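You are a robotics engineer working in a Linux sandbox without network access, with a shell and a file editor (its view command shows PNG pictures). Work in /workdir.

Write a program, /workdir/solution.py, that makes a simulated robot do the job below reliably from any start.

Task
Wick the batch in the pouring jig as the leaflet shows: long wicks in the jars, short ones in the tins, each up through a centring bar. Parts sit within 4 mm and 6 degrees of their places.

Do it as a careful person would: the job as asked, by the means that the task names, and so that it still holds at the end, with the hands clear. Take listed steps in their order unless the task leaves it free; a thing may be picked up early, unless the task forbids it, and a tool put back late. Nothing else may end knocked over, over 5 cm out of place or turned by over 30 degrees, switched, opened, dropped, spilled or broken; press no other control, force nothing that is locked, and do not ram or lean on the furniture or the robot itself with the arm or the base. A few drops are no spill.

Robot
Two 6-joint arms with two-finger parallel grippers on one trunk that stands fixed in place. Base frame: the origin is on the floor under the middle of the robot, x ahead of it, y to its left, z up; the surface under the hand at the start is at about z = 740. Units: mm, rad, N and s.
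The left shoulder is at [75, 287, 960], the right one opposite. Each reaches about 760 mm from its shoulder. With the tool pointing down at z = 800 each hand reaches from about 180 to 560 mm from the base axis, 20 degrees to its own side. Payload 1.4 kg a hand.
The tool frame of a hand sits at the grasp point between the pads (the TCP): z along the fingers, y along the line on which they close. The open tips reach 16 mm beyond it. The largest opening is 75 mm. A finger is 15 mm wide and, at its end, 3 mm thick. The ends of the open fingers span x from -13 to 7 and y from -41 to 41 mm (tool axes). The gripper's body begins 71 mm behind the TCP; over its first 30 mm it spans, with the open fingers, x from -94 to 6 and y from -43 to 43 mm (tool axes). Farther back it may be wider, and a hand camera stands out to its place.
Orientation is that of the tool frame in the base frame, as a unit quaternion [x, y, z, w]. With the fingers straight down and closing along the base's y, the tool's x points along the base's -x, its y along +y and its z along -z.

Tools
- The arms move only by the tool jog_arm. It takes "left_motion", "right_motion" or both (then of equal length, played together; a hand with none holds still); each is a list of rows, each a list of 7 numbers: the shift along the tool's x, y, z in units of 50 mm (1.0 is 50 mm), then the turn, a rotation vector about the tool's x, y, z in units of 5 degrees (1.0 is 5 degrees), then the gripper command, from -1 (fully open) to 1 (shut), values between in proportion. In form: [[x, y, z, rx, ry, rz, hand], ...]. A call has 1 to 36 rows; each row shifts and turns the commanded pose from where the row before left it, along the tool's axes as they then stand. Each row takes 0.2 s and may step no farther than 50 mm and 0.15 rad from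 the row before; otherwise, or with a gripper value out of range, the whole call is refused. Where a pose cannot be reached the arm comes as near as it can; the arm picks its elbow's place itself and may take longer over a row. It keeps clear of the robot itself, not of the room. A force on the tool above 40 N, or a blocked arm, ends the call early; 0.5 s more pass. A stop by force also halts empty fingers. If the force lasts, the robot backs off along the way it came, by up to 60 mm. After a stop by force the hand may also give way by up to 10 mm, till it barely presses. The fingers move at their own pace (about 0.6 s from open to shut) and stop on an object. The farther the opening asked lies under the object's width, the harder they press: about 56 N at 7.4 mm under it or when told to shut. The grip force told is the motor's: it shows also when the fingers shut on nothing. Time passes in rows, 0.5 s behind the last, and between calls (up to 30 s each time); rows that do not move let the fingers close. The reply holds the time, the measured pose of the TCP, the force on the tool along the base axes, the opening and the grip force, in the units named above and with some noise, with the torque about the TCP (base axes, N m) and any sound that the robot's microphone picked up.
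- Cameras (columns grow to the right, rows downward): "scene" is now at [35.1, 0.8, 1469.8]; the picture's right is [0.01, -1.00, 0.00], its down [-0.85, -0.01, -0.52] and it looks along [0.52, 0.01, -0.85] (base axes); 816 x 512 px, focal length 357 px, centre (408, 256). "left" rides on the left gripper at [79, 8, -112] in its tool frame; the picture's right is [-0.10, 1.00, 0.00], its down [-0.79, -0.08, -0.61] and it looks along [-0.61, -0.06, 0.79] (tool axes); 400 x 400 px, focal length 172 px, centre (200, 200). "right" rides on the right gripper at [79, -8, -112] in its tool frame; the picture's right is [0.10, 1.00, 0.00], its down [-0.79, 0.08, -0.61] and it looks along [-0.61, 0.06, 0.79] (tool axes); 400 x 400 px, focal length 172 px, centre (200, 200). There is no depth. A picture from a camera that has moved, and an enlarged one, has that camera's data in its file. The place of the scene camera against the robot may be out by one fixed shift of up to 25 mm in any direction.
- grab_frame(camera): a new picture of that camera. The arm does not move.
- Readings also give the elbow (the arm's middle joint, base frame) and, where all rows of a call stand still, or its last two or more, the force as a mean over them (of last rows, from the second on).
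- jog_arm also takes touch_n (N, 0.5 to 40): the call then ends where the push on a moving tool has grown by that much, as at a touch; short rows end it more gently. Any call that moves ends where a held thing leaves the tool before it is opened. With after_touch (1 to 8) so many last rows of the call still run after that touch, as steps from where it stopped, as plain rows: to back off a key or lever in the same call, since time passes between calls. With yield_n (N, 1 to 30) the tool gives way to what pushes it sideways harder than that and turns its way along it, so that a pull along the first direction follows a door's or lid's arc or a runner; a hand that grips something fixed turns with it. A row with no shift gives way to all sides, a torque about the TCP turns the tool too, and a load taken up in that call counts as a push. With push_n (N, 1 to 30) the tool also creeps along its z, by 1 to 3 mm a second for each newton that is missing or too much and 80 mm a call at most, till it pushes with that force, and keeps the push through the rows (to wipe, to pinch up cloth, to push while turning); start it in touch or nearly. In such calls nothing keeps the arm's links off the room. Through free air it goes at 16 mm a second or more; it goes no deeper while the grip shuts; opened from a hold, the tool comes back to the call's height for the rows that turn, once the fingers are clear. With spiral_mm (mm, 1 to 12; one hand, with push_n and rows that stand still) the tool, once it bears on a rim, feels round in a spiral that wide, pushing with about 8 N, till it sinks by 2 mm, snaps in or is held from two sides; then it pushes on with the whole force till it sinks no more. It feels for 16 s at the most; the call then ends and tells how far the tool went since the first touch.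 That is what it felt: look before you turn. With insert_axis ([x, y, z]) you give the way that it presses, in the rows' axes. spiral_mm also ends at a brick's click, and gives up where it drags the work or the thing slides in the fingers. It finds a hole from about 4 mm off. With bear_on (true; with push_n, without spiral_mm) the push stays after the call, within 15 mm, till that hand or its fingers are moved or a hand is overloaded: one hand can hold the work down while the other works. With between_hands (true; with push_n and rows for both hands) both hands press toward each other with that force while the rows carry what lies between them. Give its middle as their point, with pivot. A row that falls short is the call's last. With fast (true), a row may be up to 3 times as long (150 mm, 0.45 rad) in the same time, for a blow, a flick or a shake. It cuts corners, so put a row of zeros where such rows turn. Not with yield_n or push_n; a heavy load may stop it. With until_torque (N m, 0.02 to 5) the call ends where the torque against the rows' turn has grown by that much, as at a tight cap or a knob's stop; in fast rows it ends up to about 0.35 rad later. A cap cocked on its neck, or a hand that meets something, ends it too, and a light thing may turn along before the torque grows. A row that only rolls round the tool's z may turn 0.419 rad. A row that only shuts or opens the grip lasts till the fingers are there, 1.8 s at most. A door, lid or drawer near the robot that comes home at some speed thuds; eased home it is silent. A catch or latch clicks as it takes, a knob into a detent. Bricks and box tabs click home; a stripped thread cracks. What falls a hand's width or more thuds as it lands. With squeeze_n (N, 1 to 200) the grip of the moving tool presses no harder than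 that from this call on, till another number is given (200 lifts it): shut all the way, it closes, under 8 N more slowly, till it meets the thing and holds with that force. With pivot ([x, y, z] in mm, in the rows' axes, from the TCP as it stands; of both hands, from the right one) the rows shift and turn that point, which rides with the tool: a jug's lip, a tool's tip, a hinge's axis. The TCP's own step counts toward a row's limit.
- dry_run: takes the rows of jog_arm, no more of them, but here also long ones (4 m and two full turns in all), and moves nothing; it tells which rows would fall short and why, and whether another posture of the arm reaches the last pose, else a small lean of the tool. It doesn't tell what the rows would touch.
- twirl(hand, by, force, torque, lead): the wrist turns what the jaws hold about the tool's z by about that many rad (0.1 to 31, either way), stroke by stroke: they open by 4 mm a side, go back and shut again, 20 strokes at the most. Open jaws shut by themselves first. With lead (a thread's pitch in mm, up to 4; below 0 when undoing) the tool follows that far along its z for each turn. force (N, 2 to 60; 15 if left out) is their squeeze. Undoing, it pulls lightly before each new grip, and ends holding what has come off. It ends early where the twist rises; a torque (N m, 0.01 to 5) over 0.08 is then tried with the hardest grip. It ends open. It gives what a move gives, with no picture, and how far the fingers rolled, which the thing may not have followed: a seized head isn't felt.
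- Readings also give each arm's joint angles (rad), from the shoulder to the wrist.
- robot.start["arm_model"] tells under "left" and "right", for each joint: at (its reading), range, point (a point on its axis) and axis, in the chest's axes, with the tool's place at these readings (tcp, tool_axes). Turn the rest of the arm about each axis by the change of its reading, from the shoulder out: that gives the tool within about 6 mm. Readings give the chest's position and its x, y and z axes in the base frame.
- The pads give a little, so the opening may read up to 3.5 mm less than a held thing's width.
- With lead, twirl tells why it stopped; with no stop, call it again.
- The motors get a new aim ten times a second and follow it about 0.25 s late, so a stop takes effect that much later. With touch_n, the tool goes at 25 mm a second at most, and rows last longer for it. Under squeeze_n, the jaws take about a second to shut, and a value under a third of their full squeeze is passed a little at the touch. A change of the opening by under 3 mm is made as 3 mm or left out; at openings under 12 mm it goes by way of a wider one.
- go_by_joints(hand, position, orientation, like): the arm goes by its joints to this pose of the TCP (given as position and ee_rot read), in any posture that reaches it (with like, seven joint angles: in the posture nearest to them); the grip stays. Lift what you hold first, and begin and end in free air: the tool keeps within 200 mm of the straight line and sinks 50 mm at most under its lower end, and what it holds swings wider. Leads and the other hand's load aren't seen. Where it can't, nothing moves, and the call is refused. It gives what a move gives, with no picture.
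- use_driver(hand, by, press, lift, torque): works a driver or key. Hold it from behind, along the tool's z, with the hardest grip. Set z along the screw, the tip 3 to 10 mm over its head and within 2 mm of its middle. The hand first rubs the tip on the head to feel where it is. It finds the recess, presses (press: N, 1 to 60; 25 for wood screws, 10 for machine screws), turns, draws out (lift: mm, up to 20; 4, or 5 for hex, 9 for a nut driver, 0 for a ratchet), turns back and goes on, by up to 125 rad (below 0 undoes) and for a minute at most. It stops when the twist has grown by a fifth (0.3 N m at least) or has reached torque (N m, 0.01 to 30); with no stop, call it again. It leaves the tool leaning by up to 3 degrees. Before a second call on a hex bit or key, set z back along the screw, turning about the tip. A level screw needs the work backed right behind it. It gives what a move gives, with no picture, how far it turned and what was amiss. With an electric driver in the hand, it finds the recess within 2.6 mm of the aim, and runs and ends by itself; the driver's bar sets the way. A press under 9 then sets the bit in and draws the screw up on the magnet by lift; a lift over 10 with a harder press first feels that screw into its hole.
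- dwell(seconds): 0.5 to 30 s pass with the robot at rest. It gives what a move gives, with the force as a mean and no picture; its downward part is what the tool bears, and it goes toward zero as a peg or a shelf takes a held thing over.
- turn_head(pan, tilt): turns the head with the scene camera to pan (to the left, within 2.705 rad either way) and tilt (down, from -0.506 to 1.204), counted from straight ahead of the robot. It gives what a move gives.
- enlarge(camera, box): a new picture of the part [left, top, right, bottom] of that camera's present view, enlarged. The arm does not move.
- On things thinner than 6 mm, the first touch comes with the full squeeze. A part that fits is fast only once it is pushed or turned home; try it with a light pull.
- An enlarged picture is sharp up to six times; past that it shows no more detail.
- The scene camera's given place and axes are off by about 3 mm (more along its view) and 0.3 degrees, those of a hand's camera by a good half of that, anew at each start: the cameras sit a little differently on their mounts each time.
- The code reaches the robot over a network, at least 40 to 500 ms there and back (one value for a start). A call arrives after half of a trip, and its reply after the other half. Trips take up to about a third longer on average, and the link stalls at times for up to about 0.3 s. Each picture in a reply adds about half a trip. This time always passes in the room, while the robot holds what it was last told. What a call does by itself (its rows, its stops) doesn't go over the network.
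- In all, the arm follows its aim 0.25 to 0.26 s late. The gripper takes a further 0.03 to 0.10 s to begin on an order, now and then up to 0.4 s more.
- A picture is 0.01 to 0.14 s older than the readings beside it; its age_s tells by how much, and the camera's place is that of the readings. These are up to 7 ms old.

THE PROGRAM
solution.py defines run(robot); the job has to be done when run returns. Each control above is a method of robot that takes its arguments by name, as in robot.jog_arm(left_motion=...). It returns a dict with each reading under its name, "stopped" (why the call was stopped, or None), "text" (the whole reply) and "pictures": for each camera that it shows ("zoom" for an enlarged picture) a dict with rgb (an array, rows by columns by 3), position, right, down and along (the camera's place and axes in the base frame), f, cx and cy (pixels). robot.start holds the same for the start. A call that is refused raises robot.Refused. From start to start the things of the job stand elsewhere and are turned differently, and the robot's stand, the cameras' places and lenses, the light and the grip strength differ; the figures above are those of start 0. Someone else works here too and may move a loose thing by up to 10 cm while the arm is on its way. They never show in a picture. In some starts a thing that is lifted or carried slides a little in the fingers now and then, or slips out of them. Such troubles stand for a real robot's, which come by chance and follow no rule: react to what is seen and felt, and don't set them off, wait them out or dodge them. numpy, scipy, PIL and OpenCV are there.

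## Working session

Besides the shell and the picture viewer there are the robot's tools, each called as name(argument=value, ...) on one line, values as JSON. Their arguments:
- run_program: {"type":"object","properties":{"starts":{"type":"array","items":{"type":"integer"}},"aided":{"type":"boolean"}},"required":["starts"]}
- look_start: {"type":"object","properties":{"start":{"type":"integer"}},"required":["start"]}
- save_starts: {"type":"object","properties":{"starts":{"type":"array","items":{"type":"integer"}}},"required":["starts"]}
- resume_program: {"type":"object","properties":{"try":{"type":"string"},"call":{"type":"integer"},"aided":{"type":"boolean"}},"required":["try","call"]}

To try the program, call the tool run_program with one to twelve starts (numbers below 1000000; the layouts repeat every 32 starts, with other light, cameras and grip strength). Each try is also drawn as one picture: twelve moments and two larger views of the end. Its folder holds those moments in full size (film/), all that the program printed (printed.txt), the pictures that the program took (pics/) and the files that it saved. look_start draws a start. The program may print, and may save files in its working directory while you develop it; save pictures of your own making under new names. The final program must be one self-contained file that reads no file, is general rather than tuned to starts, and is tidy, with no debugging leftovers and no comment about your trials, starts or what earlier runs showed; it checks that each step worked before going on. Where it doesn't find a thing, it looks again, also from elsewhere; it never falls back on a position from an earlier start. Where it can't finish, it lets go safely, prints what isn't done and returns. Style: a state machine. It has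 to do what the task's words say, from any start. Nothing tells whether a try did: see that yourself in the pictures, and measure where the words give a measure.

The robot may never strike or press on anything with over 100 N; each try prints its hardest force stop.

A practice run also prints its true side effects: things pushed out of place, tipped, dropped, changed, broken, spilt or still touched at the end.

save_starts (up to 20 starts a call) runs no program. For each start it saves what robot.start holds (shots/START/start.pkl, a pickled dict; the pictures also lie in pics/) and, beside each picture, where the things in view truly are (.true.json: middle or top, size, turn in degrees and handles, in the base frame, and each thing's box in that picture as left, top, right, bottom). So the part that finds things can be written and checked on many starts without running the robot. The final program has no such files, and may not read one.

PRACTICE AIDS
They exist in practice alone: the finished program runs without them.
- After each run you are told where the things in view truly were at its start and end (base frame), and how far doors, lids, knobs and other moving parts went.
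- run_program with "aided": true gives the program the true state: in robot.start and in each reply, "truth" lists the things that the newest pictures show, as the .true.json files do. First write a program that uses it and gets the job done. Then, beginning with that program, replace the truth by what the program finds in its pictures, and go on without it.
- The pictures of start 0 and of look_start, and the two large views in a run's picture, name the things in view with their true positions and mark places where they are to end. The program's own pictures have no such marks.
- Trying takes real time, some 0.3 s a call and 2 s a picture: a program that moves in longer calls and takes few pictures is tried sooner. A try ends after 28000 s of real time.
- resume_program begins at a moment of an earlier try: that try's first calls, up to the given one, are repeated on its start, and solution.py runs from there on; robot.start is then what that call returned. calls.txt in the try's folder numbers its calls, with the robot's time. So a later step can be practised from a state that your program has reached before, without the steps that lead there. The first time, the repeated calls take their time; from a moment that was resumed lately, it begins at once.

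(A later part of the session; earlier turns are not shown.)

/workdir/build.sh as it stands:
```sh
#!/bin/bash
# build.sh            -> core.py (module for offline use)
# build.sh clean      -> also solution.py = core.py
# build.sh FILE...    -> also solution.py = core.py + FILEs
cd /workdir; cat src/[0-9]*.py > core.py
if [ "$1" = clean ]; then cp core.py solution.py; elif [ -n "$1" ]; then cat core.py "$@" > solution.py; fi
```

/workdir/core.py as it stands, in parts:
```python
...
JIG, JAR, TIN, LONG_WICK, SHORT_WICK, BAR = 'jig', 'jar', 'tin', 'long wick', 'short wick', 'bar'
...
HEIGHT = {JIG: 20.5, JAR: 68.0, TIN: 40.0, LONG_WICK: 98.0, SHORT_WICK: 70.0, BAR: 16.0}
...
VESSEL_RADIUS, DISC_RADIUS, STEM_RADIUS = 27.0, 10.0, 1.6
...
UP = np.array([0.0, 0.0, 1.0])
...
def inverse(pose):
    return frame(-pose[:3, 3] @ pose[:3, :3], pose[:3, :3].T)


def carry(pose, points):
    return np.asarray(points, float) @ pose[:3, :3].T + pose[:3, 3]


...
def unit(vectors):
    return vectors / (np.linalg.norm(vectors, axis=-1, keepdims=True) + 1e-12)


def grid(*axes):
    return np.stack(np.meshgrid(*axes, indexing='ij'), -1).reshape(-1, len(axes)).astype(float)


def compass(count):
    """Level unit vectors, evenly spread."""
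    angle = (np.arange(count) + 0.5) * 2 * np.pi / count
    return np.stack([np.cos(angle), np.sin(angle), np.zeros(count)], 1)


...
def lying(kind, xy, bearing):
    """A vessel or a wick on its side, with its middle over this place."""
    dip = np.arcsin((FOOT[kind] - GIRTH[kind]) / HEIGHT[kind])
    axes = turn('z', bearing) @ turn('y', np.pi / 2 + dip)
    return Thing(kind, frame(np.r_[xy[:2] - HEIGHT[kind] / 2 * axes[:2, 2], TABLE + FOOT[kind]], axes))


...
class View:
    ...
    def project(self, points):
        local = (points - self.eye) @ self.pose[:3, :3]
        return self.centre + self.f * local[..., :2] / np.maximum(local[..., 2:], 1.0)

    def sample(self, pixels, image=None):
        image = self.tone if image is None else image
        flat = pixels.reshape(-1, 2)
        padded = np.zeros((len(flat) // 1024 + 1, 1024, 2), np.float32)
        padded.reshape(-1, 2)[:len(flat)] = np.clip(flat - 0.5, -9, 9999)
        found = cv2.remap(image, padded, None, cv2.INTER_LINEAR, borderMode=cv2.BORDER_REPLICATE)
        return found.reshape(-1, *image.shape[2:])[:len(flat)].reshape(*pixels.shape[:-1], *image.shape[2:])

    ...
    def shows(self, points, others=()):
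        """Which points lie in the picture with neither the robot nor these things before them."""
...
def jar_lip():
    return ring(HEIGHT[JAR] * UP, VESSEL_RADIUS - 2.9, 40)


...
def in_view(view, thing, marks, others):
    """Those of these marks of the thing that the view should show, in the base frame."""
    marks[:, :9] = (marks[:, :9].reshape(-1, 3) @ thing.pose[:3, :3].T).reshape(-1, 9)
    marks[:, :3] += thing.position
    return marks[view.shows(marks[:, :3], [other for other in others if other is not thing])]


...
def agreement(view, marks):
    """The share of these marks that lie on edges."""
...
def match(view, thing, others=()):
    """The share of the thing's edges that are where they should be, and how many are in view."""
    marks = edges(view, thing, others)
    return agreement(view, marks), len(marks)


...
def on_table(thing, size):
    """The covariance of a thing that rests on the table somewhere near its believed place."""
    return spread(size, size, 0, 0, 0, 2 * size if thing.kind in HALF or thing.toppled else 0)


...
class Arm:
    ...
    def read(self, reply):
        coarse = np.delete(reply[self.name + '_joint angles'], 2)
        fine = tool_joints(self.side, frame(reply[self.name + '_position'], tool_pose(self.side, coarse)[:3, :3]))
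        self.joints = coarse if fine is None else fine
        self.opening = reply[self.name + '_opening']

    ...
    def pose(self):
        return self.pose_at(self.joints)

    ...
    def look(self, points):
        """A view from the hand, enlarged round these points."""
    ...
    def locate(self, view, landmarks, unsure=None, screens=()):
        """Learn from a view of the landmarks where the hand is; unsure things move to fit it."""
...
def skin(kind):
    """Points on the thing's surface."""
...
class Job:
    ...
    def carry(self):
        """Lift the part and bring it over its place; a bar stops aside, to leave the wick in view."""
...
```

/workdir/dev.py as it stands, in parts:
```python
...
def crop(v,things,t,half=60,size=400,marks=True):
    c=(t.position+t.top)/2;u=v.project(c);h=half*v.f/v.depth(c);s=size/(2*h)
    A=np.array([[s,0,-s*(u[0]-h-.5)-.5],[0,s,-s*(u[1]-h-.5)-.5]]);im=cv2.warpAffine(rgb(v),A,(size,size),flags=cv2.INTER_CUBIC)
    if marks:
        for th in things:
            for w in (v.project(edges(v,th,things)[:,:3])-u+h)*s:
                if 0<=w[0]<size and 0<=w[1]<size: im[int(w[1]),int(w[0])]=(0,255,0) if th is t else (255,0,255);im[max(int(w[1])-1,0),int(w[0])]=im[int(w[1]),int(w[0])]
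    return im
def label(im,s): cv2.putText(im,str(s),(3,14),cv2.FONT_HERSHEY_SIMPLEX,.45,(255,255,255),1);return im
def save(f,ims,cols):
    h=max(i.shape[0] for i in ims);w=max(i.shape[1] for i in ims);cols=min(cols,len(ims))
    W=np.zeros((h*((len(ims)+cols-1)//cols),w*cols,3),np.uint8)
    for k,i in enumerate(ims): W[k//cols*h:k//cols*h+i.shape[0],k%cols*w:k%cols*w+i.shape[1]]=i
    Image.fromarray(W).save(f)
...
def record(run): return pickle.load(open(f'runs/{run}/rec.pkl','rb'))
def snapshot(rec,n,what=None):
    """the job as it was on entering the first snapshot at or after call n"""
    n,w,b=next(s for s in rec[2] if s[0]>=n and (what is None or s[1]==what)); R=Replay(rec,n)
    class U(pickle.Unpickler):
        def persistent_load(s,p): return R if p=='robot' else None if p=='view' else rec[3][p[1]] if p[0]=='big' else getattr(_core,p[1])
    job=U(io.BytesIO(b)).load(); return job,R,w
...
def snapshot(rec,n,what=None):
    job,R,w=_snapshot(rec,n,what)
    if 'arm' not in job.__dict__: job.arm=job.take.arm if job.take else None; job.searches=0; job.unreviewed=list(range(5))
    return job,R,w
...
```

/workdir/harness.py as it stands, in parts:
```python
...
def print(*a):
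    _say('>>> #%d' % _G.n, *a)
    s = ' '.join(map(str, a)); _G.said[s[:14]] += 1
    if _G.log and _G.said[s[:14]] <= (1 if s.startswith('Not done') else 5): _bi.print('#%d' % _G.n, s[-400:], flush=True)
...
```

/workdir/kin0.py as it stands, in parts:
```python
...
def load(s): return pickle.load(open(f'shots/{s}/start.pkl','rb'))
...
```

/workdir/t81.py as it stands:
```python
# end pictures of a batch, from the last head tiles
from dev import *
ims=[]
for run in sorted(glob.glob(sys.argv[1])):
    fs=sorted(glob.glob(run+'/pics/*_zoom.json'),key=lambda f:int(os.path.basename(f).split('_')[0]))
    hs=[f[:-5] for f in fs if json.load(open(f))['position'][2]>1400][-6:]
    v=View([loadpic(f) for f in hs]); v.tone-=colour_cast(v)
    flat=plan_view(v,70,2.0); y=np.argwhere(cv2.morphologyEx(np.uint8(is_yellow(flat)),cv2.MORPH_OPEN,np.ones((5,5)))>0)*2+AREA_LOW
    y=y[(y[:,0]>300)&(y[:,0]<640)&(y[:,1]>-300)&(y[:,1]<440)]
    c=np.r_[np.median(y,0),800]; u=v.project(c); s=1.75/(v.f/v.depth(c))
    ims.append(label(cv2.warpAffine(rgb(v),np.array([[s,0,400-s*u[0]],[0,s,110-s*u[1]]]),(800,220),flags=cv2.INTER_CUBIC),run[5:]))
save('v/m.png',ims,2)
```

```bash
cd /workdir && export OMP_NUM_THREADS=1 OPENBLAS_NUM_THREADS=1 && python t81.py 'runs/030_*' && cp v/m.png v/b30.png && cat src/20_vision.py
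```

```text
# --------------------------------------------------------------------------------------
# Pictures, and edge models fitted to them
# --------------------------------------------------------------------------------------

STEP, YELLOW, RIDGE = range(3)
BAR_HUE = np.array([-0.35, 0.9, -0.42])
FAINT = 0.06


class View:
    """A picture and enlarged parts of it, pasted into one."""

    def __init__(self, pictures):
        pictures = sorted(pictures, key=lambda picture: picture['f'])
        sharpest = pictures[-1]
        axes = np.stack([sharpest[name] for name in ('right', 'down', 'along')], 1)
        self.pose = frame(sharpest['position'], Rotation.from_matrix(axes).as_matrix())
        self.f = sharpest['f']
        boxes = np.array([np.r_[-p['cx'], -p['cy'], np.array(p['rgb'].shape[1::-1]) - (p['cx'], p['cy'])]
                          * self.f / p['f'] for p in pictures])
        self.centre = -boxes[:, :2].min(0)
        size = tuple((boxes[:, 2:].max(0) + self.centre).astype(int))
        rgb = np.zeros((size[1], size[0], 3), np.uint8)
        self.grain = np.zeros(size[::-1], np.float32)
        for picture, box in zip(pictures, boxes + np.tile(self.centre, 2)):
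            scale = self.f / picture['f']
            warp = np.c_[scale * np.eye(2), box[:2] + scale / 2 - 0.5]
            cv2.warpAffine(np.ascontiguousarray(picture['rgb'], np.uint8), warp, size, rgb,
                           cv2.INTER_CUBIC, cv2.BORDER_TRANSPARENT)
            left, top, right, bottom = np.round(box + scale * np.array([3, 3, -3, -3])).astype(int)
            self.grain[top:bottom, left:right] = scale
        self.tone = cv2.GaussianBlur(np.log(rgb.astype(np.float32) + 12), (0, 0), 0.7)
        self.screens = []

    @property
    def eye(self):
        return self.pose[:3, 3]

    def depth(self, points):
        return (points - self.eye) @ self.pose[:3, 2]

    def project(self, points):
        local = (points - self.eye) @ self.pose[:3, :3]
        return self.centre + self.f * local[..., :2] / np.maximum(local[..., 2:], 1.0)

    def sample(self, pixels, image=None):
        image = self.tone if image is None else image
        flat = pixels.reshape(-1, 2)
        padded = np.zeros((len(flat) // 1024 + 1, 1024, 2), np.float32)
        padded.reshape(-1, 2)[:len(flat)] = np.clip(flat - 0.5, -9, 9999)
        found = cv2.remap(image, padded, None, cv2.INTER_LINEAR, borderMode=cv2.BORDER_REPLICATE)
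        return found.reshape(-1, *image.shape[2:])[:len(flat)].reshape(*pixels.shape[:-1], *image.shape[2:])

    def sharp(self, points):
        """Which points lie in the most enlarged part of the picture."""
        return (self.depth(points) > 30) & (np.abs(self.sample(self.project(points), self.grain) - 1) < 0.1)

    def screen(self, pose, planes):
        """Note a convex piece of the robot that stands in the view."""
        self.screens.append((inverse(self.pose) @ pose, planes))

    def shows(self, points, others=()):
        """Which points lie in the picture with neither the robot nor these things before them."""
        seen = (self.depth(points) > 30) & (self.sample(self.project(points), self.grain) > 0.9)
        for pose, planes in self.screens:
            back = inverse(self.pose @ pose)
            seen[seen] = ~blocked(carry(back, self.eye), carry(back, points[seen]), planes)
        for thing in others:
            seen[seen] = ~thing.hides(self.eye, points[seen])
        return seen


def line(start, end, count, outward, style=STEP):
    """Edge marks, one a row: point, direction, outward side, style."""
    start, end = np.array(start, float), np.array(end, float)
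    points = start + (np.arange(count)[:, None] + 0.5) / count * (end - start)
    return np.c_[points, np.tile(np.r_[unit(end - start), outward, style], (count, 1))]


def ring(centre, radius, count, eye=None, facing=(-2, 2)):
    """Edge marks on a level circle, where its outward side faces the eye by so much."""
    out = compass(count)
    points = np.array(centre, float) + radius * out
    marks = np.c_[points, np.cross(UP, out), out, np.full(count, STEP)]
    if eye is None:
        return marks
    toward = (out * unit((eye - points) * [1, 1, 0])).sum(1)
    return marks[(toward > facing[0]) & (toward < facing[1])]


def box_edges(low, high, eye, spacing, style, inset, creases=False):
    """Edge marks on a box's outline, and with creases also between the faces in view."""
    corners, marks = np.array([low, high], float), []
    for along in range(3):
        i, j = (axis for axis in range(3) if axis != along)
        for a, b in itertools.product((0, 1), repeat=2):
            lit = [(eye[axis] - corners[side, axis]) * (2 * side - 1) > 0 for axis, side in ((i, a), (j, b))]
            if sum(lit) == 1 or (creases and all(lit)):
                ends, outward = corners.copy(), np.zeros(3)
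                ends[:, i], ends[:, j] = corners[a, i], corners[b, j]
                ends[:, along] += inset, -inset
                outward[i], outward[j] = 2 * a - 1, 2 * b - 1
                count = int((ends[1, along] - ends[0, along]) / spacing)
                if count > 0:
                    marks.append(line(*ends, count, unit(outward), style))
    return np.vstack(marks)


def jig_edges(eye):
    (x, y), top = HALF[JIG], HEIGHT[JIG]
    marks = [box_edges((0.1 - x, 0.1 - y, 0.8), (x - 0.1, y - 0.1, top), eye, 6, STEP, 9, creases=True)]
    for offset in PITCH * np.arange(-2, 3):
        marks += [ring((0, offset, top + 1.5), POCKET_MOUTH, 36, eye, (0.5, 2)),
                  ring((0, offset, top - 1.5), POCKET_RADIUS, 36, eye, (-2, -0.5)),
                  ring((0, offset, SEAT + 0.5), POCKET_RADIUS, 36, eye, (-2, -0.5))]
    return np.vstack(marks)


def jar_lip():
    return ring(HEIGHT[JAR] * UP, VESSEL_RADIUS - 2.9, 40)


def vessel_edges(kind, eye):
    top, radius = HEIGHT[kind], VESSEL_RADIUS - 0.2
    marks = [ring((top - 0.5) * UP, radius, 60, None if eye[2] > top else eye, (0.1, 2))]
    if kind == JAR and eye[2] > top:
        marks.append(jar_lip())
    away = np.hypot(*eye[:2])
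    if away > radius + 5:
        marks.append(ring(1.2 * UP, radius + 0.2, 48, None if eye[2] < 0 else eye, (0.1, 2)))
        for side in (-1, 1):
            out = turn('z', side * np.arccos(radius / away)) @ (eye * [1, 1, 0]) / away
            marks.append(line(radius * out + 3 * UP, radius * out + (top - 3) * UP, int(top / 4), out))
    return np.vstack(marks)


def wick_edges(kind, eye, pinched):
    """A pinched wick gives along the line of the fingers, so the sides of its foot tell nothing."""
    top, toward = HEIGHT[kind], unit(eye * [1, 1, 0])
    across = np.cross(UP, toward)
    tip = line(top * UP - 0.3 * across, top * UP + 0.3 * across, 3, UP)
    foot = [ring(1.3 * UP, DISC_RADIUS, 96, eye, facing) for facing in ((-0.97, -0.8), (0.85, 2))] if pinched else \
        [ring(1.3 * UP, DISC_RADIUS, 32, eye, (-0.95, 2))]
    return np.vstack([*foot, tip, line(14 * UP, (top - 3) * UP, int(top / 2.5), across, RIDGE)])


def bar_edges(eye):
    (x, y), top = HALF[BAR], HEIGHT[BAR]
    body = box_edges((0.3 - x, -y, LUG + 0.2), (x - 0.3, y, top - 0.3), eye, 2.0, YELLOW, 2.5)
    unclear = (body[:, 2] < top - 1) & (np.abs(body[:, 0]) > 23)
    lugs = ring(0.3 * UP, 33.0, 100, eye, (0.5, 2))
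    lugs[:, 9] = YELLOW
    return np.vstack([body[~unclear], lugs[np.abs(lugs[:, 1]) < 8], ring((top - 0.5) * UP, 2.2, 10)])


def finger_edges():
    """The outline of the open fingers, in the tool frame."""
    outer = np.array([[8, 39.8, 5.8], [8, 43.2, -13.2], [8, 44.2, -17.2], [8, 50.7, -32.2]])
    inner = np.array([[-5, 37.5, 13.8], [-10, 37.5, 8.3], [-11, 37.5, 6.8], [-20, 37.5, -4.2]])
    return np.vstack([line(*(path[k:k + 2] * [1, side, 1]), 10, (0, out * side, 0))
                      for side in (-1, 1) for path, out in ((outer, 1), (inner, -1)) for k in (0, 2)])


def in_view(view, thing, marks, others):
    """Those of these marks of the thing that the view should show, in the base frame."""
    marks[:, :9] = (marks[:, :9].reshape(-1, 3) @ thing.pose[:3, :3].T).reshape(-1, 9)
    marks[:, :3] += thing.position
    return marks[view.shows(marks[:, :3], [other for other in others if other is not thing])]


def edges(view, thing, others=()):
    eye, kind = carry(inverse(thing.pose), view.eye), thing.kind
    marks = (jig_edges(eye) if kind == JIG else bar_edges(eye) if kind == BAR else
             vessel_edges(kind, eye) if kind in VESSELS else
             wick_edges(kind, eye, thing.pinched) if kind in WICKS else finger_edges())
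    return in_view(view, thing, marks, others)


class Probe:
    """Edge marks as they lie in a view, with the means to feel for the edges there."""

    def __init__(self, view, marks):
        self.view, self.points, self.style = view, marks[:, :3], marks[:, 9]
        self.pixels = view.project(self.points)
        self.along = unit(view.project(self.points + 0.1 * marks[:, 3:6]) - self.pixels)
        self.across = self.along[:, ::-1] * [-1, 1]
        outward = view.project(self.points + 0.1 * marks[:, 6:9]) - self.pixels
        self.across *= np.where((self.across * outward).sum(1) < 0, -1, 1)[:, None]
        self.scale = view.f / view.depth(self.points)
        self.grain = np.maximum(view.sample(self.pixels, view.grain), 0.3 * self.scale)

    def strength(self, pixels, blur=0.0):
        """How much each of these pixels (..., marks, 2) looks like its mark's edge."""
        ridge = self.style == RIDGE
        gap = np.maximum(self.grain, blur * self.scale) + ridge * 1.2 * STEM_RADIUS * self.scale
        inner, outer = (self.view.sample(pixels + side * gap[:, None] * self.across) for side in (-1, 1))
        found = np.linalg.norm(inner - outer, axis=-1)
        yellow = self.style == YELLOW
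        found[..., yellow] = np.maximum((inner - outer)[..., yellow, :] @ BAR_HUE, 0)
        if ridge.any():
            spread = (0.6 * STEM_RADIUS * self.scale[:, None] * self.across)[ridge]
            middle = sum(self.view.sample(pixels[..., ridge, :] + side * spread) for side in (-1, 0, 1)) / 3
            both = ((middle - inner[..., ridge, :]) * (middle - outer[..., ridge, :])).sum(-1)
            found[..., ridge] = np.sqrt(np.maximum(both, 0))
        return found

    def seek(self, reach):
        """How far (mm) across each mark the likeliest edge within reach lies, and its strength."""
        reach = np.maximum(reach * self.scale, 2.0 * self.grain)
        share = np.linspace(-1, 1, 25)
        pixels = self.pixels + (share[:, None] * reach)[..., None] * self.across
        found = sum(self.strength(pixels + side * self.grain[:, None] * self.along) for side in (-1, 0, 1)) / 3
        peak = (found[1:-1] >= found[:-2]) & (found[1:-1] > found[2:])
        best = (found[1:-1] * peak * np.exp(-share[1:-1, None] ** 2)).argmax(0)
        column = np.arange(len(best))
        before, at, after = (found[best + k, column] for k in range(3))
        fine = np.clip(0.5 * (before - after) / np.minimum(before - 2 * at + after, -1e-6), -0.5, 0.5)
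        return (share[best + 1] + fine / 12) * reach / self.scale, at * peak[best, column]

    def sway(self, about):
        """How far (mm) each mark moves across itself for a small step of its body about a point."""
        axes = self.view.pose[:3, :3]
        slant = (self.across * (self.pixels - self.view.centre)).sum(1) / self.view.f
        push = self.across @ axes[:, :2].T - slant[:, None] * axes[:, 2]
        return np.c_[push, np.cross(self.points - about, push)]

    def score(self, steps, about, blur):
        """How well the marks lie on edges after each of these steps of their body."""
        spins = Rotation.from_rotvec(steps[:, 3:]).as_matrix()
        scores = []
        for part in np.array_split(np.arange(len(steps)), len(steps) // 500 + 1):
            points = (self.points - about) @ spins[part].transpose(0, 2, 1) + about + steps[part, None, :3]
            found = self.strength(self.view.project(points), blur)
            scores.append((found / (found + 0.25)).mean(1))
        return np.concatenate(scores)


def agreement(view, marks):
    """The share of these marks that lie on edges."""
    if len(marks) < 8:
        return 0.0
    probe = Probe(view, marks)
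    offset, strength = probe.seek(2.0)
    near = np.abs(offset) < 0.5 + 0.5 * probe.grain / probe.scale
    return float(np.mean(near & (strength > FAINT)))


def match(view, thing, others=()):
    """The share of the thing's edges that are where they should be, and how many are in view."""
    marks = edges(view, thing, others)
    return agreement(view, marks), len(marks)


def fit(view, beliefs, others=(), doubt=None, about=None, taken=(0,) * 6, hunches=None, reaches=(3, 2, 1.5, 1.2)):
    """Move things, and with a doubt the camera too, till their edges lie on those in the view.

    beliefs maps each thing to the covariance of a step of it; doubt is that of the camera's
    step about a point, of which some may be taken already. hunches has steps of things to
    begin from. Gives the camera's whole step and what doubt is left of it.
    """
    things = list(beliefs)
    about = view.eye.copy() if about is None else about
    pivot, starts = frame(about), [thing.pose for thing in things]
    mount = inverse(nudge(pivot, taken)) @ view.pose
    prior = np.zeros((len(things) * 6 + 6,) * 2)
    for k, covariance in enumerate([np.zeros((6, 6)) if doubt is None else doubt, *beliefs.values()]):
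        prior[6 * k:6 * k + 6, 6 * k:6 * k + 6] = np.linalg.inv(covariance + 1e-10 * np.eye(6))
    steps, normal = np.hstack([taken, *((hunches or {}).get(thing, np.zeros(6)) for thing in things)]), prior
    for k, thing in enumerate(things, 1):
        thing.pose = nudge(thing.pose, steps[6 * k:6 * k + 6])
    for reach in reaches:
        slopes, gaps, noises = [np.zeros((0, len(prior)))], [[]], [[]]
        for k, thing in enumerate(things, 1):
            marks = edges(view, thing, others)
            if len(marks) < 8:
                continue
            probe = Probe(view, marks)
            offset, strength = probe.seek(reach)
            slope = np.zeros((len(marks), len(prior)))
            slope[:, :6], slope[:, 6 * k:6 * k + 6] = -probe.sway(about), probe.sway(thing.position)
            found = strength > FAINT
            slopes.append(slope[found])
            gaps.append((offset + slope @ steps)[found])
            noises.append((0.25 + 0.3 * probe.grain / probe.scale)[found])
        slope, gap, noise = np.vstack(slopes), np.concatenate(gaps), np.concatenate(noises)
        for slack in (reach, reach / 2, reach / 4):
            weight = 0.15 / noise ** 2 / (1 + ((gap - slope @ steps) / np.maximum(noise, slack)) ** 2)
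            normal = prior + slope.T @ (weight[:, None] * slope)
            steps = np.linalg.solve(normal, slope.T @ (weight * gap))
        view.pose = nudge(pivot, steps[:6]) @ mount
        for k, thing in enumerate(things, 1):
            thing.pose = nudge(starts[k - 1], steps[6 * k:6 * k + 6])
    return steps[:6], np.linalg.inv(normal)[:6, :6]


def spread(*sizes):
    """The covariance of a step with these standard deviations, in mm and in degrees."""
    return np.diag(np.r_[sizes[:3], np.radians(sizes[3:])] ** 2)


def on_table(thing, size):
    """The covariance of a thing that rests on the table somewhere near its believed place."""
    return spread(size, size, 0, 0, 0, 2 * size if thing.kind in HALF or thing.toppled else 0)


def catch(view, thing, others, steps, blur=1.5):
    """Move the thing by the one of these steps that lays its edges best."""
    marks = edges(view, thing, others)
    if len(marks) >= 8:
        scores = Probe(view, marks).score(steps, thing.position, blur)
        thing.pose = nudge(thing.pose, steps[scores.argmax()])


def hunt(sights, about, covariance, count):
    """The step of a body, from among those the covariance allows, that best lays its marks in these views."""
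    best, random = np.zeros(6), np.random.default_rng(0)
    probes = [Probe(view, marks) for view, marks in sights if len(marks) >= 8]
    if not probes:
        return best
    sway = np.vstack([probe.sway(about) for probe in probes])
    for _ in range(8):
        width = np.sqrt(np.mean(((sway @ covariance) * sway).sum(1)))
        steps = best + random.multivariate_normal(np.zeros(6), covariance, count, check_valid='ignore')
        steps[0] = best
        scores = sum(probe.score(steps, about, np.clip(width / 3, 0.5, 5)) for probe in probes)
        leaders = steps[np.argsort(-scores)[:count // 50]]
        best, covariance = leaders[0], 0.15 * covariance + 0.15 * np.cov(leaders.T)
        if width < 2:
            break
    return best


def refit(view, thing, others, *covariances):
    """Fit a thing within the first of these covariances that no other clearly beats. Gives its index."""
    start, matches, poses = thing.pose, [], []
    for covariance in covariances:
        thing.pose = start
        hunch = hunt([(view, edges(view, thing, others))], thing.position, covariance, 600)
        fit(view, {thing: covariance}, others, hunches={thing: hunch}, reaches=(2, 1.5, 1.2, 1.2))
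        matches.append(match(view, thing, others))
        poses.append(thing.pose)
    best, count = max(matches)
    chosen = next(k for k, (share, _) in enumerate(matches) if best < 0.6 or share >= best - max(0.15, 9 / count))
    thing.pose = poses[chosen]
    return chosen


def level_steps(thing, reach):
    shifts, yaws = np.arange(-reach, reach + 0.1, 1.5), [-8, -4, 0, 4, 8] if thing.kind == BAR or thing.toppled else [0]
    return grid(shifts, shifts, [0], [0], [0], np.radians(yaws))
```

View /workdir/v/b30.png

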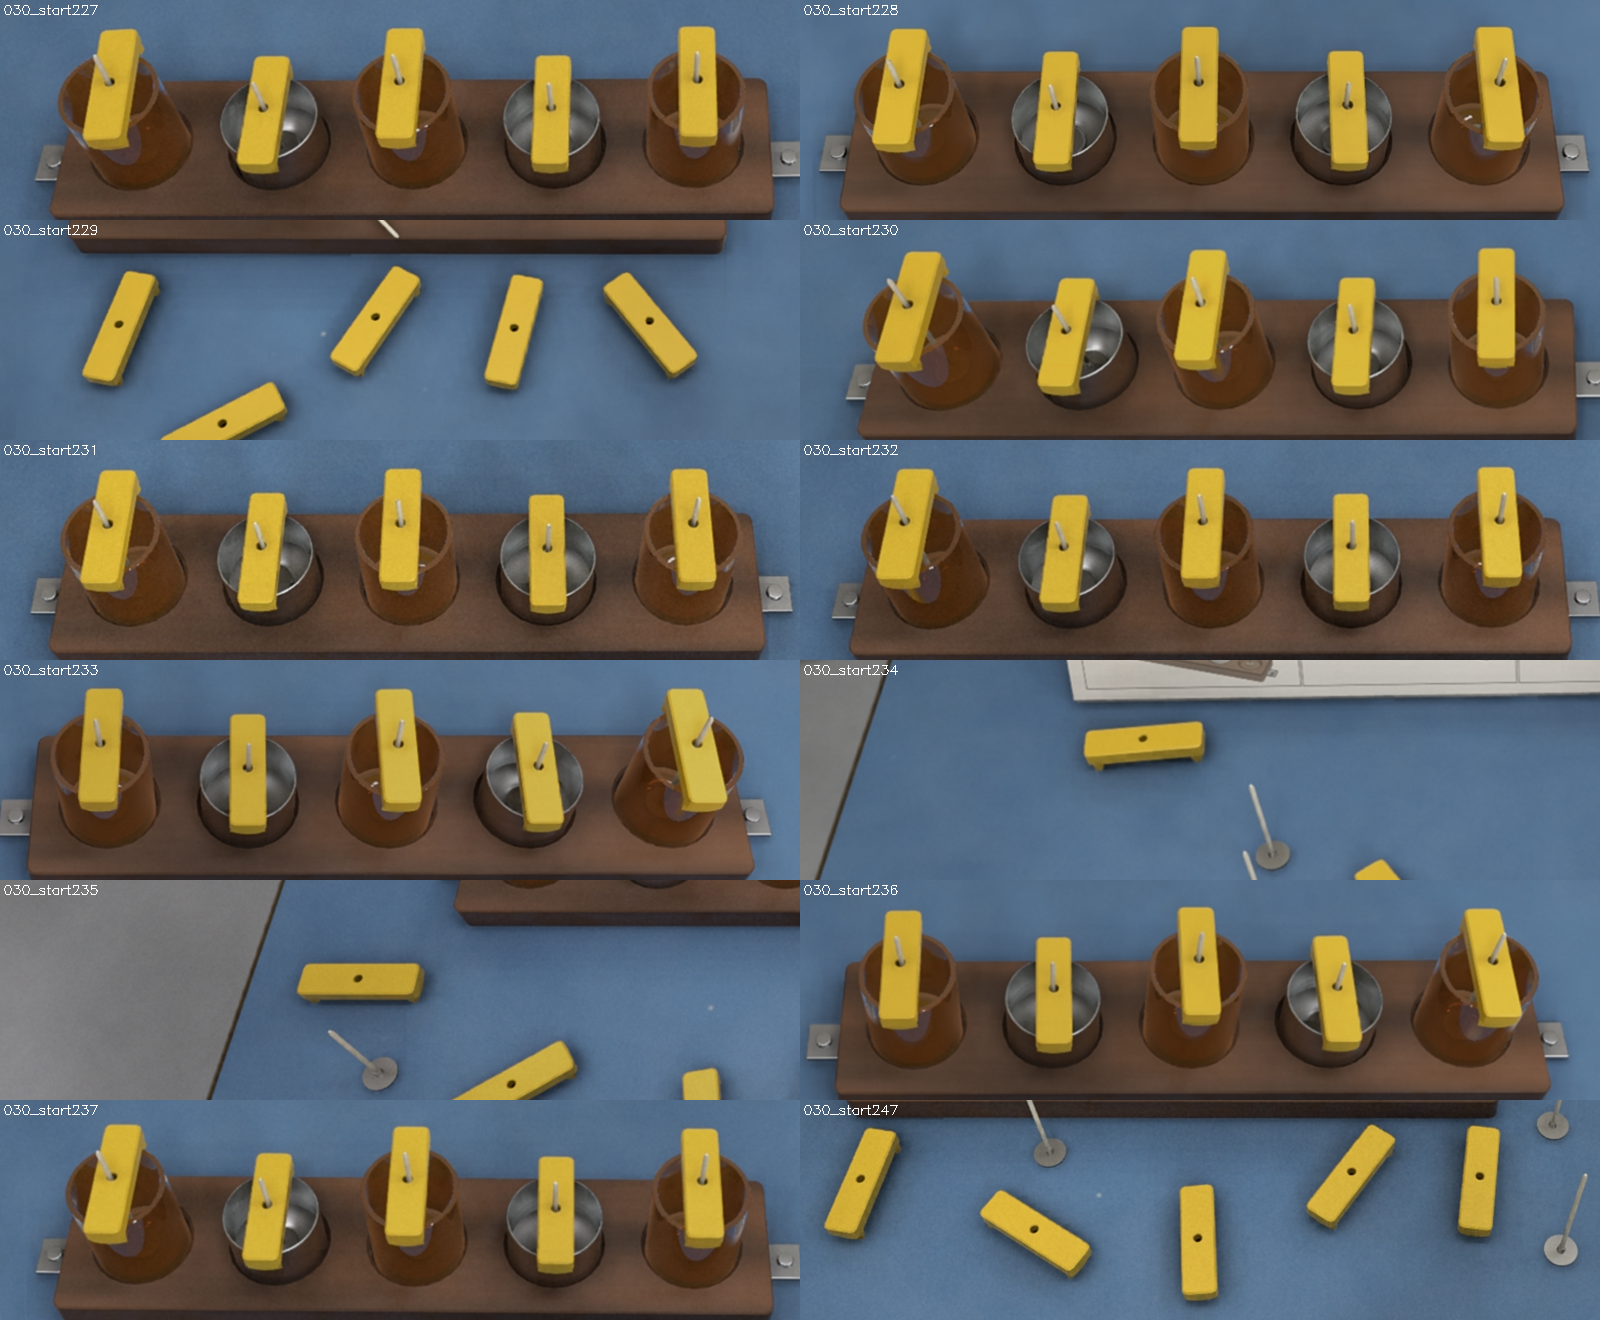

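```bash
cd /workdir && export OMP_NUM_THREADS=1 OPENBLAS_NUM_THREADS=1 && ./build.sh clean && cat > t89.py <<'E'
# cache all examine views of lying jars
from dev import *
out=[]
for d in sorted(glob.glob('runs/02[3-9]_*')+glob.glob('runs/03*')):
    if not os.path.exists(d+'/log.txt'): continue
    s=open(d+'/log.txt').read()
    if 'TOPPLED jar' not in s: continue
    rec=record(d[5:]); seen=[]
    for n,w,b in rec[2]:
        if w!='examine' or isinstance(b,str): continue
        job,R,_=snapshot(rec,n,'examine')
        P=[p for p in job.loose if p.toppled and p not in job.astray]
        if len(P)!=1 or P[0].kind!=JAR: continue
        p=P[0]
        if sum(np.linalg.norm(p.middle-m)<5 for m in seen)>0: continue
        seen.append(p.middle)
        k=R.n
        try:
            while rec[1][k][0]!='grab_frame': k+=1
        except IndexError: continue
        if rec[1][k][1]['camera']=='scene': continue
        arm=next(a for a in job.arms if a.name==rec[1][k][1]['camera']); arm.read(next(l[2] for l in rec[1][:k][::-1] if l[0] in('jog_arm','go_by_joints') and not isinstance(l[2],str))); R.n=k
        v=arm.look(carry(p.pose,skin(JAR))); arm.locate(v,job.things,{p:on_table(p,3)})
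        others=[t for t in job.things if t is not p]
        ways=[lying(JAR,p.middle,p.bearing+f) for f in (0,np.pi)]
        away,toward=sorted(ways,key=lambda w:w.pose[:3,2]@(v.eye-w.middle))
        a=agreement(v,in_view(v,toward,jar_lip(),others)); facing=unit(v.eye-p.middle)@toward.pose[:3,2]
        out.append((d[5:],k+2,a,facing,v,toward,away,others))
        print(len(out)-1,d[5:],k+2,'lip %.2f facing %.2f'%(a,facing),'match %.2f %.2f'%(match(v,toward,others)[0],match(v,away,others)[0]),flush=True)
pickle.dump(out,open('t89.pkl','wb'))
ims=[label(crop(o[4],[o[5]],o[5],48,260,False),'%d %.2f f%.2f'%(k,o[2],o[3])) for k,o in enumerate(out)]
save('v/m.png',ims,6)
E
time python t89.py
```

```text
0 023_start101 133 lip 0.65 facing 0.63 match 0.79 0.73
1 023_start103 185 lip 0.55 facing 0.63 match 0.72 0.83
2 023_start104 174 lip 0.17 facing 0.63 match 0.48 0.60
3 023_start105 153 lip 0.00 facing 0.73 match 0.58 0.85
4 023_start105 330 lip 0.05 facing 0.63 match 0.60 0.88
5 023_start106 177 lip 0.62 facing 0.63 match 0.75 0.69
6 023_start106 235 lip 0.62 facing 0.63 match 0.76 0.71
7 024_start109 171 lip 0.88 facing 0.69 match 0.90 0.83
8 024_start110 145 lip 0.65 facing 0.64 match 0.74 0.71
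9 024_start119 156 lip 0.40 facing 0.75 match 0.79 0.89
10 026_start113 166 lip 0.35 facing 0.63 match 0.66 0.70
11 026_start119 158 lip 0.05 facing 0.74 match 0.58 0.83
12 026_start124 190 lip 0.55 facing 0.71 match 0.77 0.88
13 030_start227 134 lip 0.53 facing 0.04 match 0.85 0.78
14 030_start229 138 lip 0.53 facing 0.51 match 0.72 0.87
15 030_start231 189 lip 0.33 facing 0.70 match 0.75 0.78
16 030_start234 187 lip 0.75 facing 0.37 match 0.77 0.92
17 030_start235 165 lip 0.60 facing 0.56 match 0.81 0.81
18 030_start236 197 lip 0.12 facing 0.72 match 0.60 0.86
19 030_start237 206 lip 0.00 facing 0.64 match 0.52 0.85
20 030_start247 327 lip 0.17 facing 0.75 match 0.64 0.86
real	0m8.851s
user	0m6.696s
sys	0m2.439s
```

View /workdir/v/m.png

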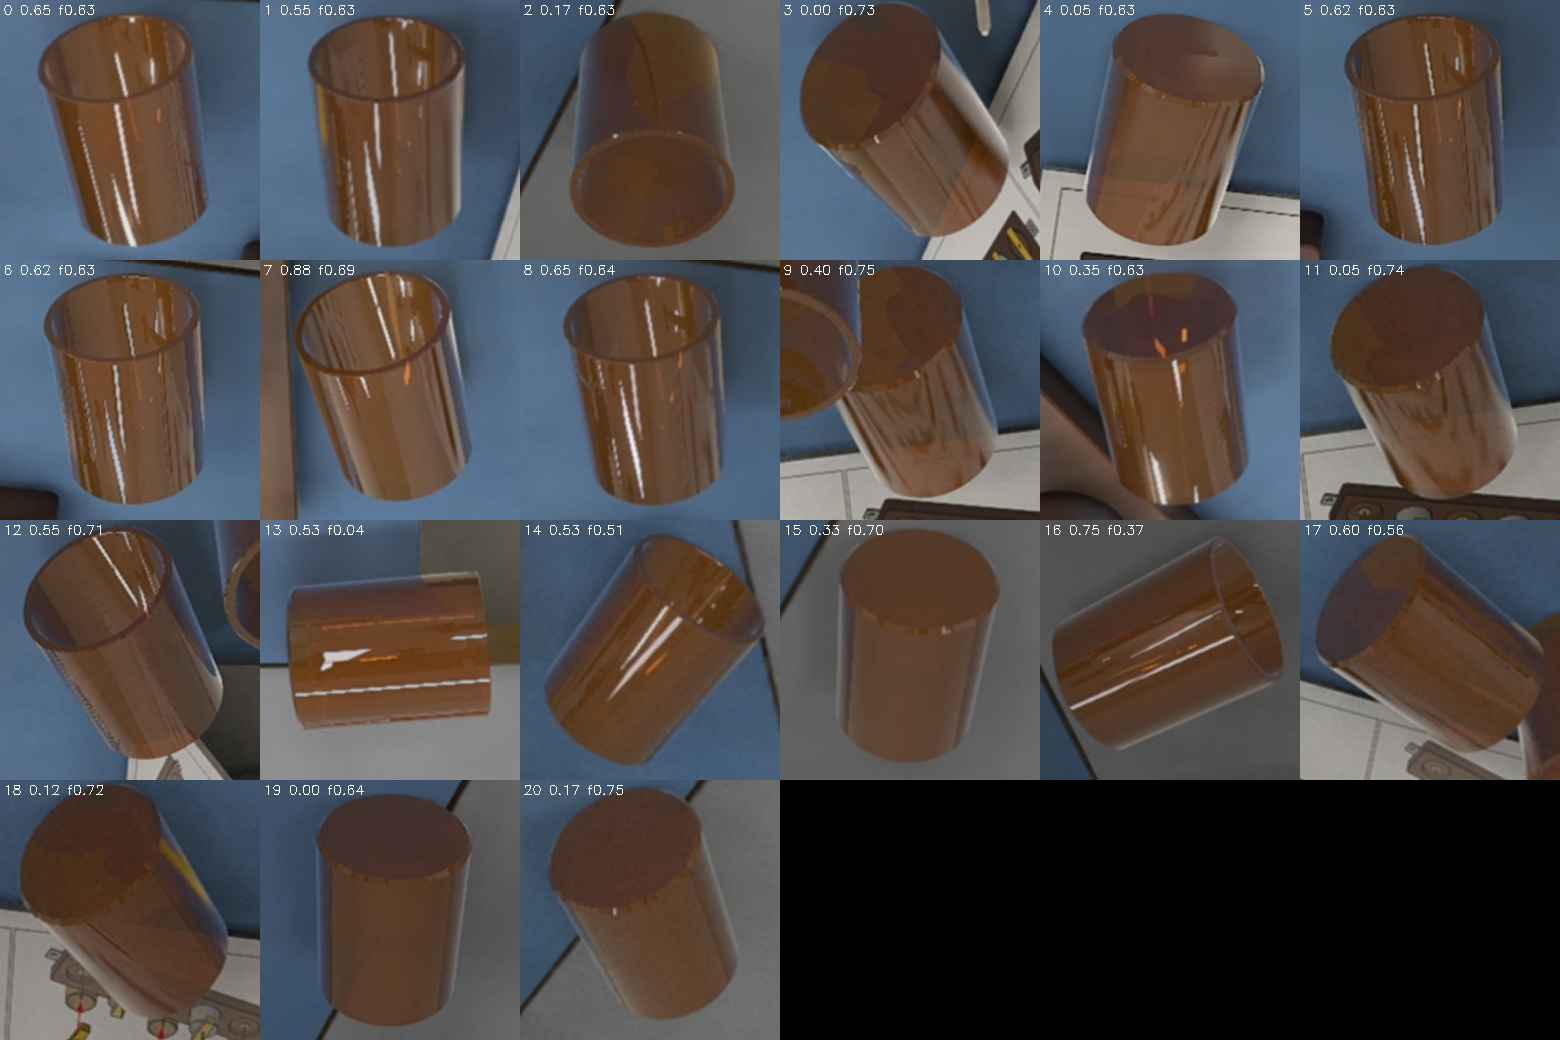

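```bash
cd /workdir && export OMP_NUM_THREADS=1 OPENBLAS_NUM_THREADS=1 && cat > t90.py <<'E'
from dev import *
out=pickle.load(open('t89.pkl','rb'))
M={0,1,2,5,6,7,8,12,14,16}
for lab in (1,0):
  for k,(d,n,a,facing,v,toward,away,others) in enumerate(out):
    if (k in M)!=lab: continue
    g=grid(np.arange(-22,23,2),np.arange(-22,23,2),[HEIGHT[JAR]]); g=g[np.hypot(*g[:,:2].T)<21]
    pts=carry(toward.pose,g); ok=v.shows(pts,others); pts=pts[ok]
    side=toward.pose[:3,:3]@unit(np.cross(UP,carry(inverse(toward.pose),v.eye)))
    along=np.cross(side,toward.pose[:3,2])
    T=lambda p: v.sample(v.project(p))
    res=[]
    for s in (1.5,3):
        ga=np.abs((T(pts+s*side)-T(pts-s*side))).mean(1); gb=np.abs((T(pts+s*along)-T(pts-s*along))).mean(1)
        res+=[np.median(ga),np.median(gb),np.mean(ga),np.mean(gb)]
    c=compass(48); top=HEIGHT[JAR]*UP
    p1=carry(toward.pose,top+c*(VESSEL_RADIUS-1.8)); p2=carry(toward.pose,top+c*(VESSEL_RADIUS-5.5)); ok=v.shows(p1,others)
    ring_=np.median(np.linalg.norm(T(p1)-T(p2),axis=1)[ok])
    print('M' if lab else 'F','%2d'%k,'lip %.2f f %.2f'%(a,facing),' '.join('%.3f'%r for r in res),'ring %.3f'%ring_,'std %.3f'%T(pts).mean(1).std(), 'R %.3f'%T(pts)[:,0].std())
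E
python t90.py
```

```text
M  0 lip 0.65 f 0.63 0.068 0.013 0.138 0.036 0.090 0.019 0.166 0.060 ring 0.250 std 0.150 R 0.106
M  1 lip 0.55 f 0.63 0.089 0.017 0.172 0.048 0.124 0.030 0.178 0.078 ring 0.351 std 0.207 R 0.131
M  2 lip 0.17 f 0.63 0.048 0.015 0.074 0.022 0.099 0.022 0.110 0.033 ring 0.142 std 0.126 R 0.093
M  5 lip 0.62 f 0.63 0.069 0.011 0.127 0.035 0.100 0.016 0.137 0.055 ring 0.243 std 0.156 R 0.109
M  6 lip 0.62 f 0.63 0.069 0.010 0.127 0.037 0.094 0.016 0.133 0.058 ring 0.264 std 0.153 R 0.111
M  7 lip 0.88 f 0.69 0.103 0.019 0.176 0.044 0.124 0.030 0.178 0.072 ring 0.566 std 0.208 R 0.156
M  8 lip 0.65 f 0.64 0.073 0.014 0.149 0.042 0.099 0.017 0.159 0.061 ring 0.263 std 0.169 R 0.125
M 12 lip 0.55 f 0.71 0.057 0.016 0.127 0.035 0.098 0.020 0.156 0.051 ring 0.314 std 0.179 R 0.160
M 14 lip 0.53 f 0.51 0.070 0.019 0.098 0.038 0.127 0.028 0.141 0.060 ring 0.317 std 0.102 R 0.072
M 16 lip 0.75 f 0.37 0.062 0.011 0.102 0.029 0.112 0.018 0.135 0.050 ring 0.422 std 0.116 R 0.063
F  3 lip 0.00 f 0.73 0.016 0.013 0.023 0.018 0.024 0.018 0.035 0.026 ring 0.211 std 0.022 R 0.059
F  4 lip 0.05 f 0.63 0.017 0.013 0.029 0.023 0.026 0.021 0.050 0.039 ring 0.187 std 0.098 R 0.087
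F  9 lip 0.40 f 0.75 0.028 0.021 0.037 0.026 0.042 0.023 0.071 0.031 ring 0.135 std 0.036 R 0.049
F 10 lip 0.35 f 0.63 0.020 0.013 0.050 0.032 0.032 0.020 0.062 0.051 ring 0.156 std 0.083 R 0.124
F 11 lip 0.05 f 0.74 0.024 0.020 0.029 0.024 0.031 0.024 0.036 0.028 ring 0.169 std 0.034 R 0.037
F 13 lip 0.53 f 0.04 0.098 0.006 0.193 0.014 0.145 0.013 0.230 0.028 ring 0.208 std 0.211 R 0.129
F 15 lip 0.33 f 0.70 0.007 0.007 0.008 0.008 0.009 0.010 0.010 0.011 ring 0.082 std 0.008 R 0.017
F 17 lip 0.60 f 0.56 0.018 0.017 0.029 0.020 0.023 0.021 0.041 0.028 ring 0.274 std 0.020 R 0.074
F 18 lip 0.12 f 0.72 0.023 0.022 0.028 0.026 0.031 0.026 0.038 0.033 ring 0.206 std 0.028 R 0.056
F 19 lip 0.00 f 0.64 0.010 0.010 0.011 0.011 0.012 0.013 0.014 0.014 ring 0.139 std 0.011 R 0.023
F 20 lip 0.17 f 0.75 0.017 0.017 0.021 0.020 0.019 0.018 0.022 0.021 ring 0.160 std 0.018 R 0.026
```

```bash
cd /workdir && export OMP_NUM_THREADS=1 OPENBLAS_NUM_THREADS=1 && grep -n -i -E "setback|FAILED|stop|watch_part" runs/030_start247/log.txt | cut -c1-220 | head -50; cat t70.py
```

```text
27:  #88 part False s=0.33 loc FAILED |  true-est [-9.3  4.8  0. ] tilt 0/0.0
28:>>> #88 Setback: the tin or a thing near it is not where it was
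31:>>> #97 STOPPED stopped (right hand): the force on the tool passed its limit at 40 N (the readings are from after the stop); the commanded pose is now the measured one
32:  #99 part False s=0.23 loc FAILED |  true-est [10.4  5.7  0. ] tilt 0/0.0
33:>>> #99 Setback: the tin or a thing near it is not where it was
34:TEXT ['stops so far: 1, the hardest at 40 N']
37:TEXT ['stops so far: 1, the hardest at 40 N']
38:>>> #109 STOPPED stopped (right hand): the force on the tool passed its limit at 40 N (the readings are from after the stop); the commanded pose is now the measured one
40:>>> #111 Setback: the tin or a thing near it is not where it was
41:TEXT ['stops so far: 2, the hardest at 40 N']
44:TEXT ['stops so far: 2, the hardest at 40 N']
46:>>> #122 Setback: the tin or a thing near it is not where it was
47:TEXT ['stops so far: 2, the hardest at 40 N']
50:TEXT ['stops so far: 2, the hardest at 40 N']
51:>>> #131 STOPPED stopped (right hand): the force on the tool passed its limit at 40 N (the readings are from after the stop); the commanded pose is now the measured one
52:  #133 part False s=0.0 loc FAILED |  true-est [-5.4 -1.6  0. ] tilt 0/0.0
53:>>> #133 Setback: the tin or a thing near it is not where it was
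54:TEXT ['stops so far: 3, the hardest at 40 N']
57:TEXT ['stops so far: 3, the hardest at 40 N']
58:>>> #143 STOPPED stopped (right hand): the force on the tool passed its limit at 40 N (the readings are from after the stop); the commanded pose is now the measured one
60:TEXT ['stops so far: 4, the hardest at 40 N']
61:  #148 part False s=0.29 loc FAILED |  true-est [-10.3  -1.2   0. ] tilt 0/0.0
62:>>> #148 Setback: the tin or a thing near it is not where it was
63:TEXT ['stops so far: 4, the hardest at 40 N']
66:TEXT ['stops so far: 4, the hardest at 40 N']
68:TEXT ['stops so far: 4, the hardest at 40 N']
70:TEXT ['stops so far: 4, the hardest at 40 N']
71:TEXT ['stops so far: 4, the hardest at 40 N']
72:TEXT ['stops so far: 4, the hardest at 40 N']
73:TEXT ['stops so far: 4, the hardest at 40 N']
75:TEXT ['stops so far: 4, the hardest at 40 N']
77:TEXT ['stops so far: 4, the hardest at 40 N']
78:TEXT ['stops so far: 4, the hardest at 40 N']
79:TEXT ['stops so far: 4, the hardest at 40 N']
80:TEXT ['stops so far: 4, the hardest at 40 N']
82:TEXT ['stops so far: 4, the hardest at 40 N']
83:TEXT ['stops so far: 4, the hardest at 40 N']
84:  #177 load True s=0.96 loc FAILED | hold [22.1 -0.3 22.1] axis [-39.1   0.6 -41.9] open 52.4 true-est [ 5.9  8.8 -2.3] tilt 0/1.1
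85:TEXT ['stops so far: 4, the hardest at 40 N']
87:TEXT ['stops so far: 4, the hardest at 40 N']
90:TEXT ['stops so far: 4, the hardest at 40 N']
91:TEXT ['stops so far: 4, the hardest at 40 N']
93:TEXT ['stops so far: 4, the hardest at 40 N']
95:TEXT ['stops so far: 4, the hardest at 40 N']
96:TEXT ['stops so far: 4, the hardest at 40 N']
99:TEXT ['stops so far: 4, the hardest at 40 N']
100:TEXT ['stops so far: 4, the hardest at 40 N']
102:TEXT ['stops so far: 4, the hardest at 40 N']
104:TEXT ['stops so far: 4, the hardest at 40 N']
106:TEXT ['stops so far: 4, the hardest at 40 N']
from dev import *
import core
for a in sys.argv[1:]:
    run,n=a.split(':'); rec=record(run); job,R,_=snapshot(rec,int(n),'choose')
    p=next(p for p in job.loose if p.toppled or p in job.astray); print(a,p.kind,p.position,p.middle,np.degrees(lean(p.pose)),np.degrees(p.bearing))
    core.LEAST_GAP=-30
    G=grasps(p,job.arms,job.obstacles(p))
    for k,g in sorted(G.items(),key=lambda e:e[1].cost)[:8]: print('  ',k[0],round(np.degrees(g.style.tilt)),g.style[1:],round(np.degrees(g.azimuth)),'cost %.1f gap %.1f'%(g.cost,g.gap),g.opening)
    core.LEAST_GAP=-1
    t0=time.time(); s=job.choose(); print('  ->',s,job.pocket,job.target.position,job.take and (job.take.arm.name,np.degrees(job.take.style.tilt).round(),job.take.style[1:],round(job.take.gap,1),round(job.put.gap,1)),round(time.time()-t0,1))
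```

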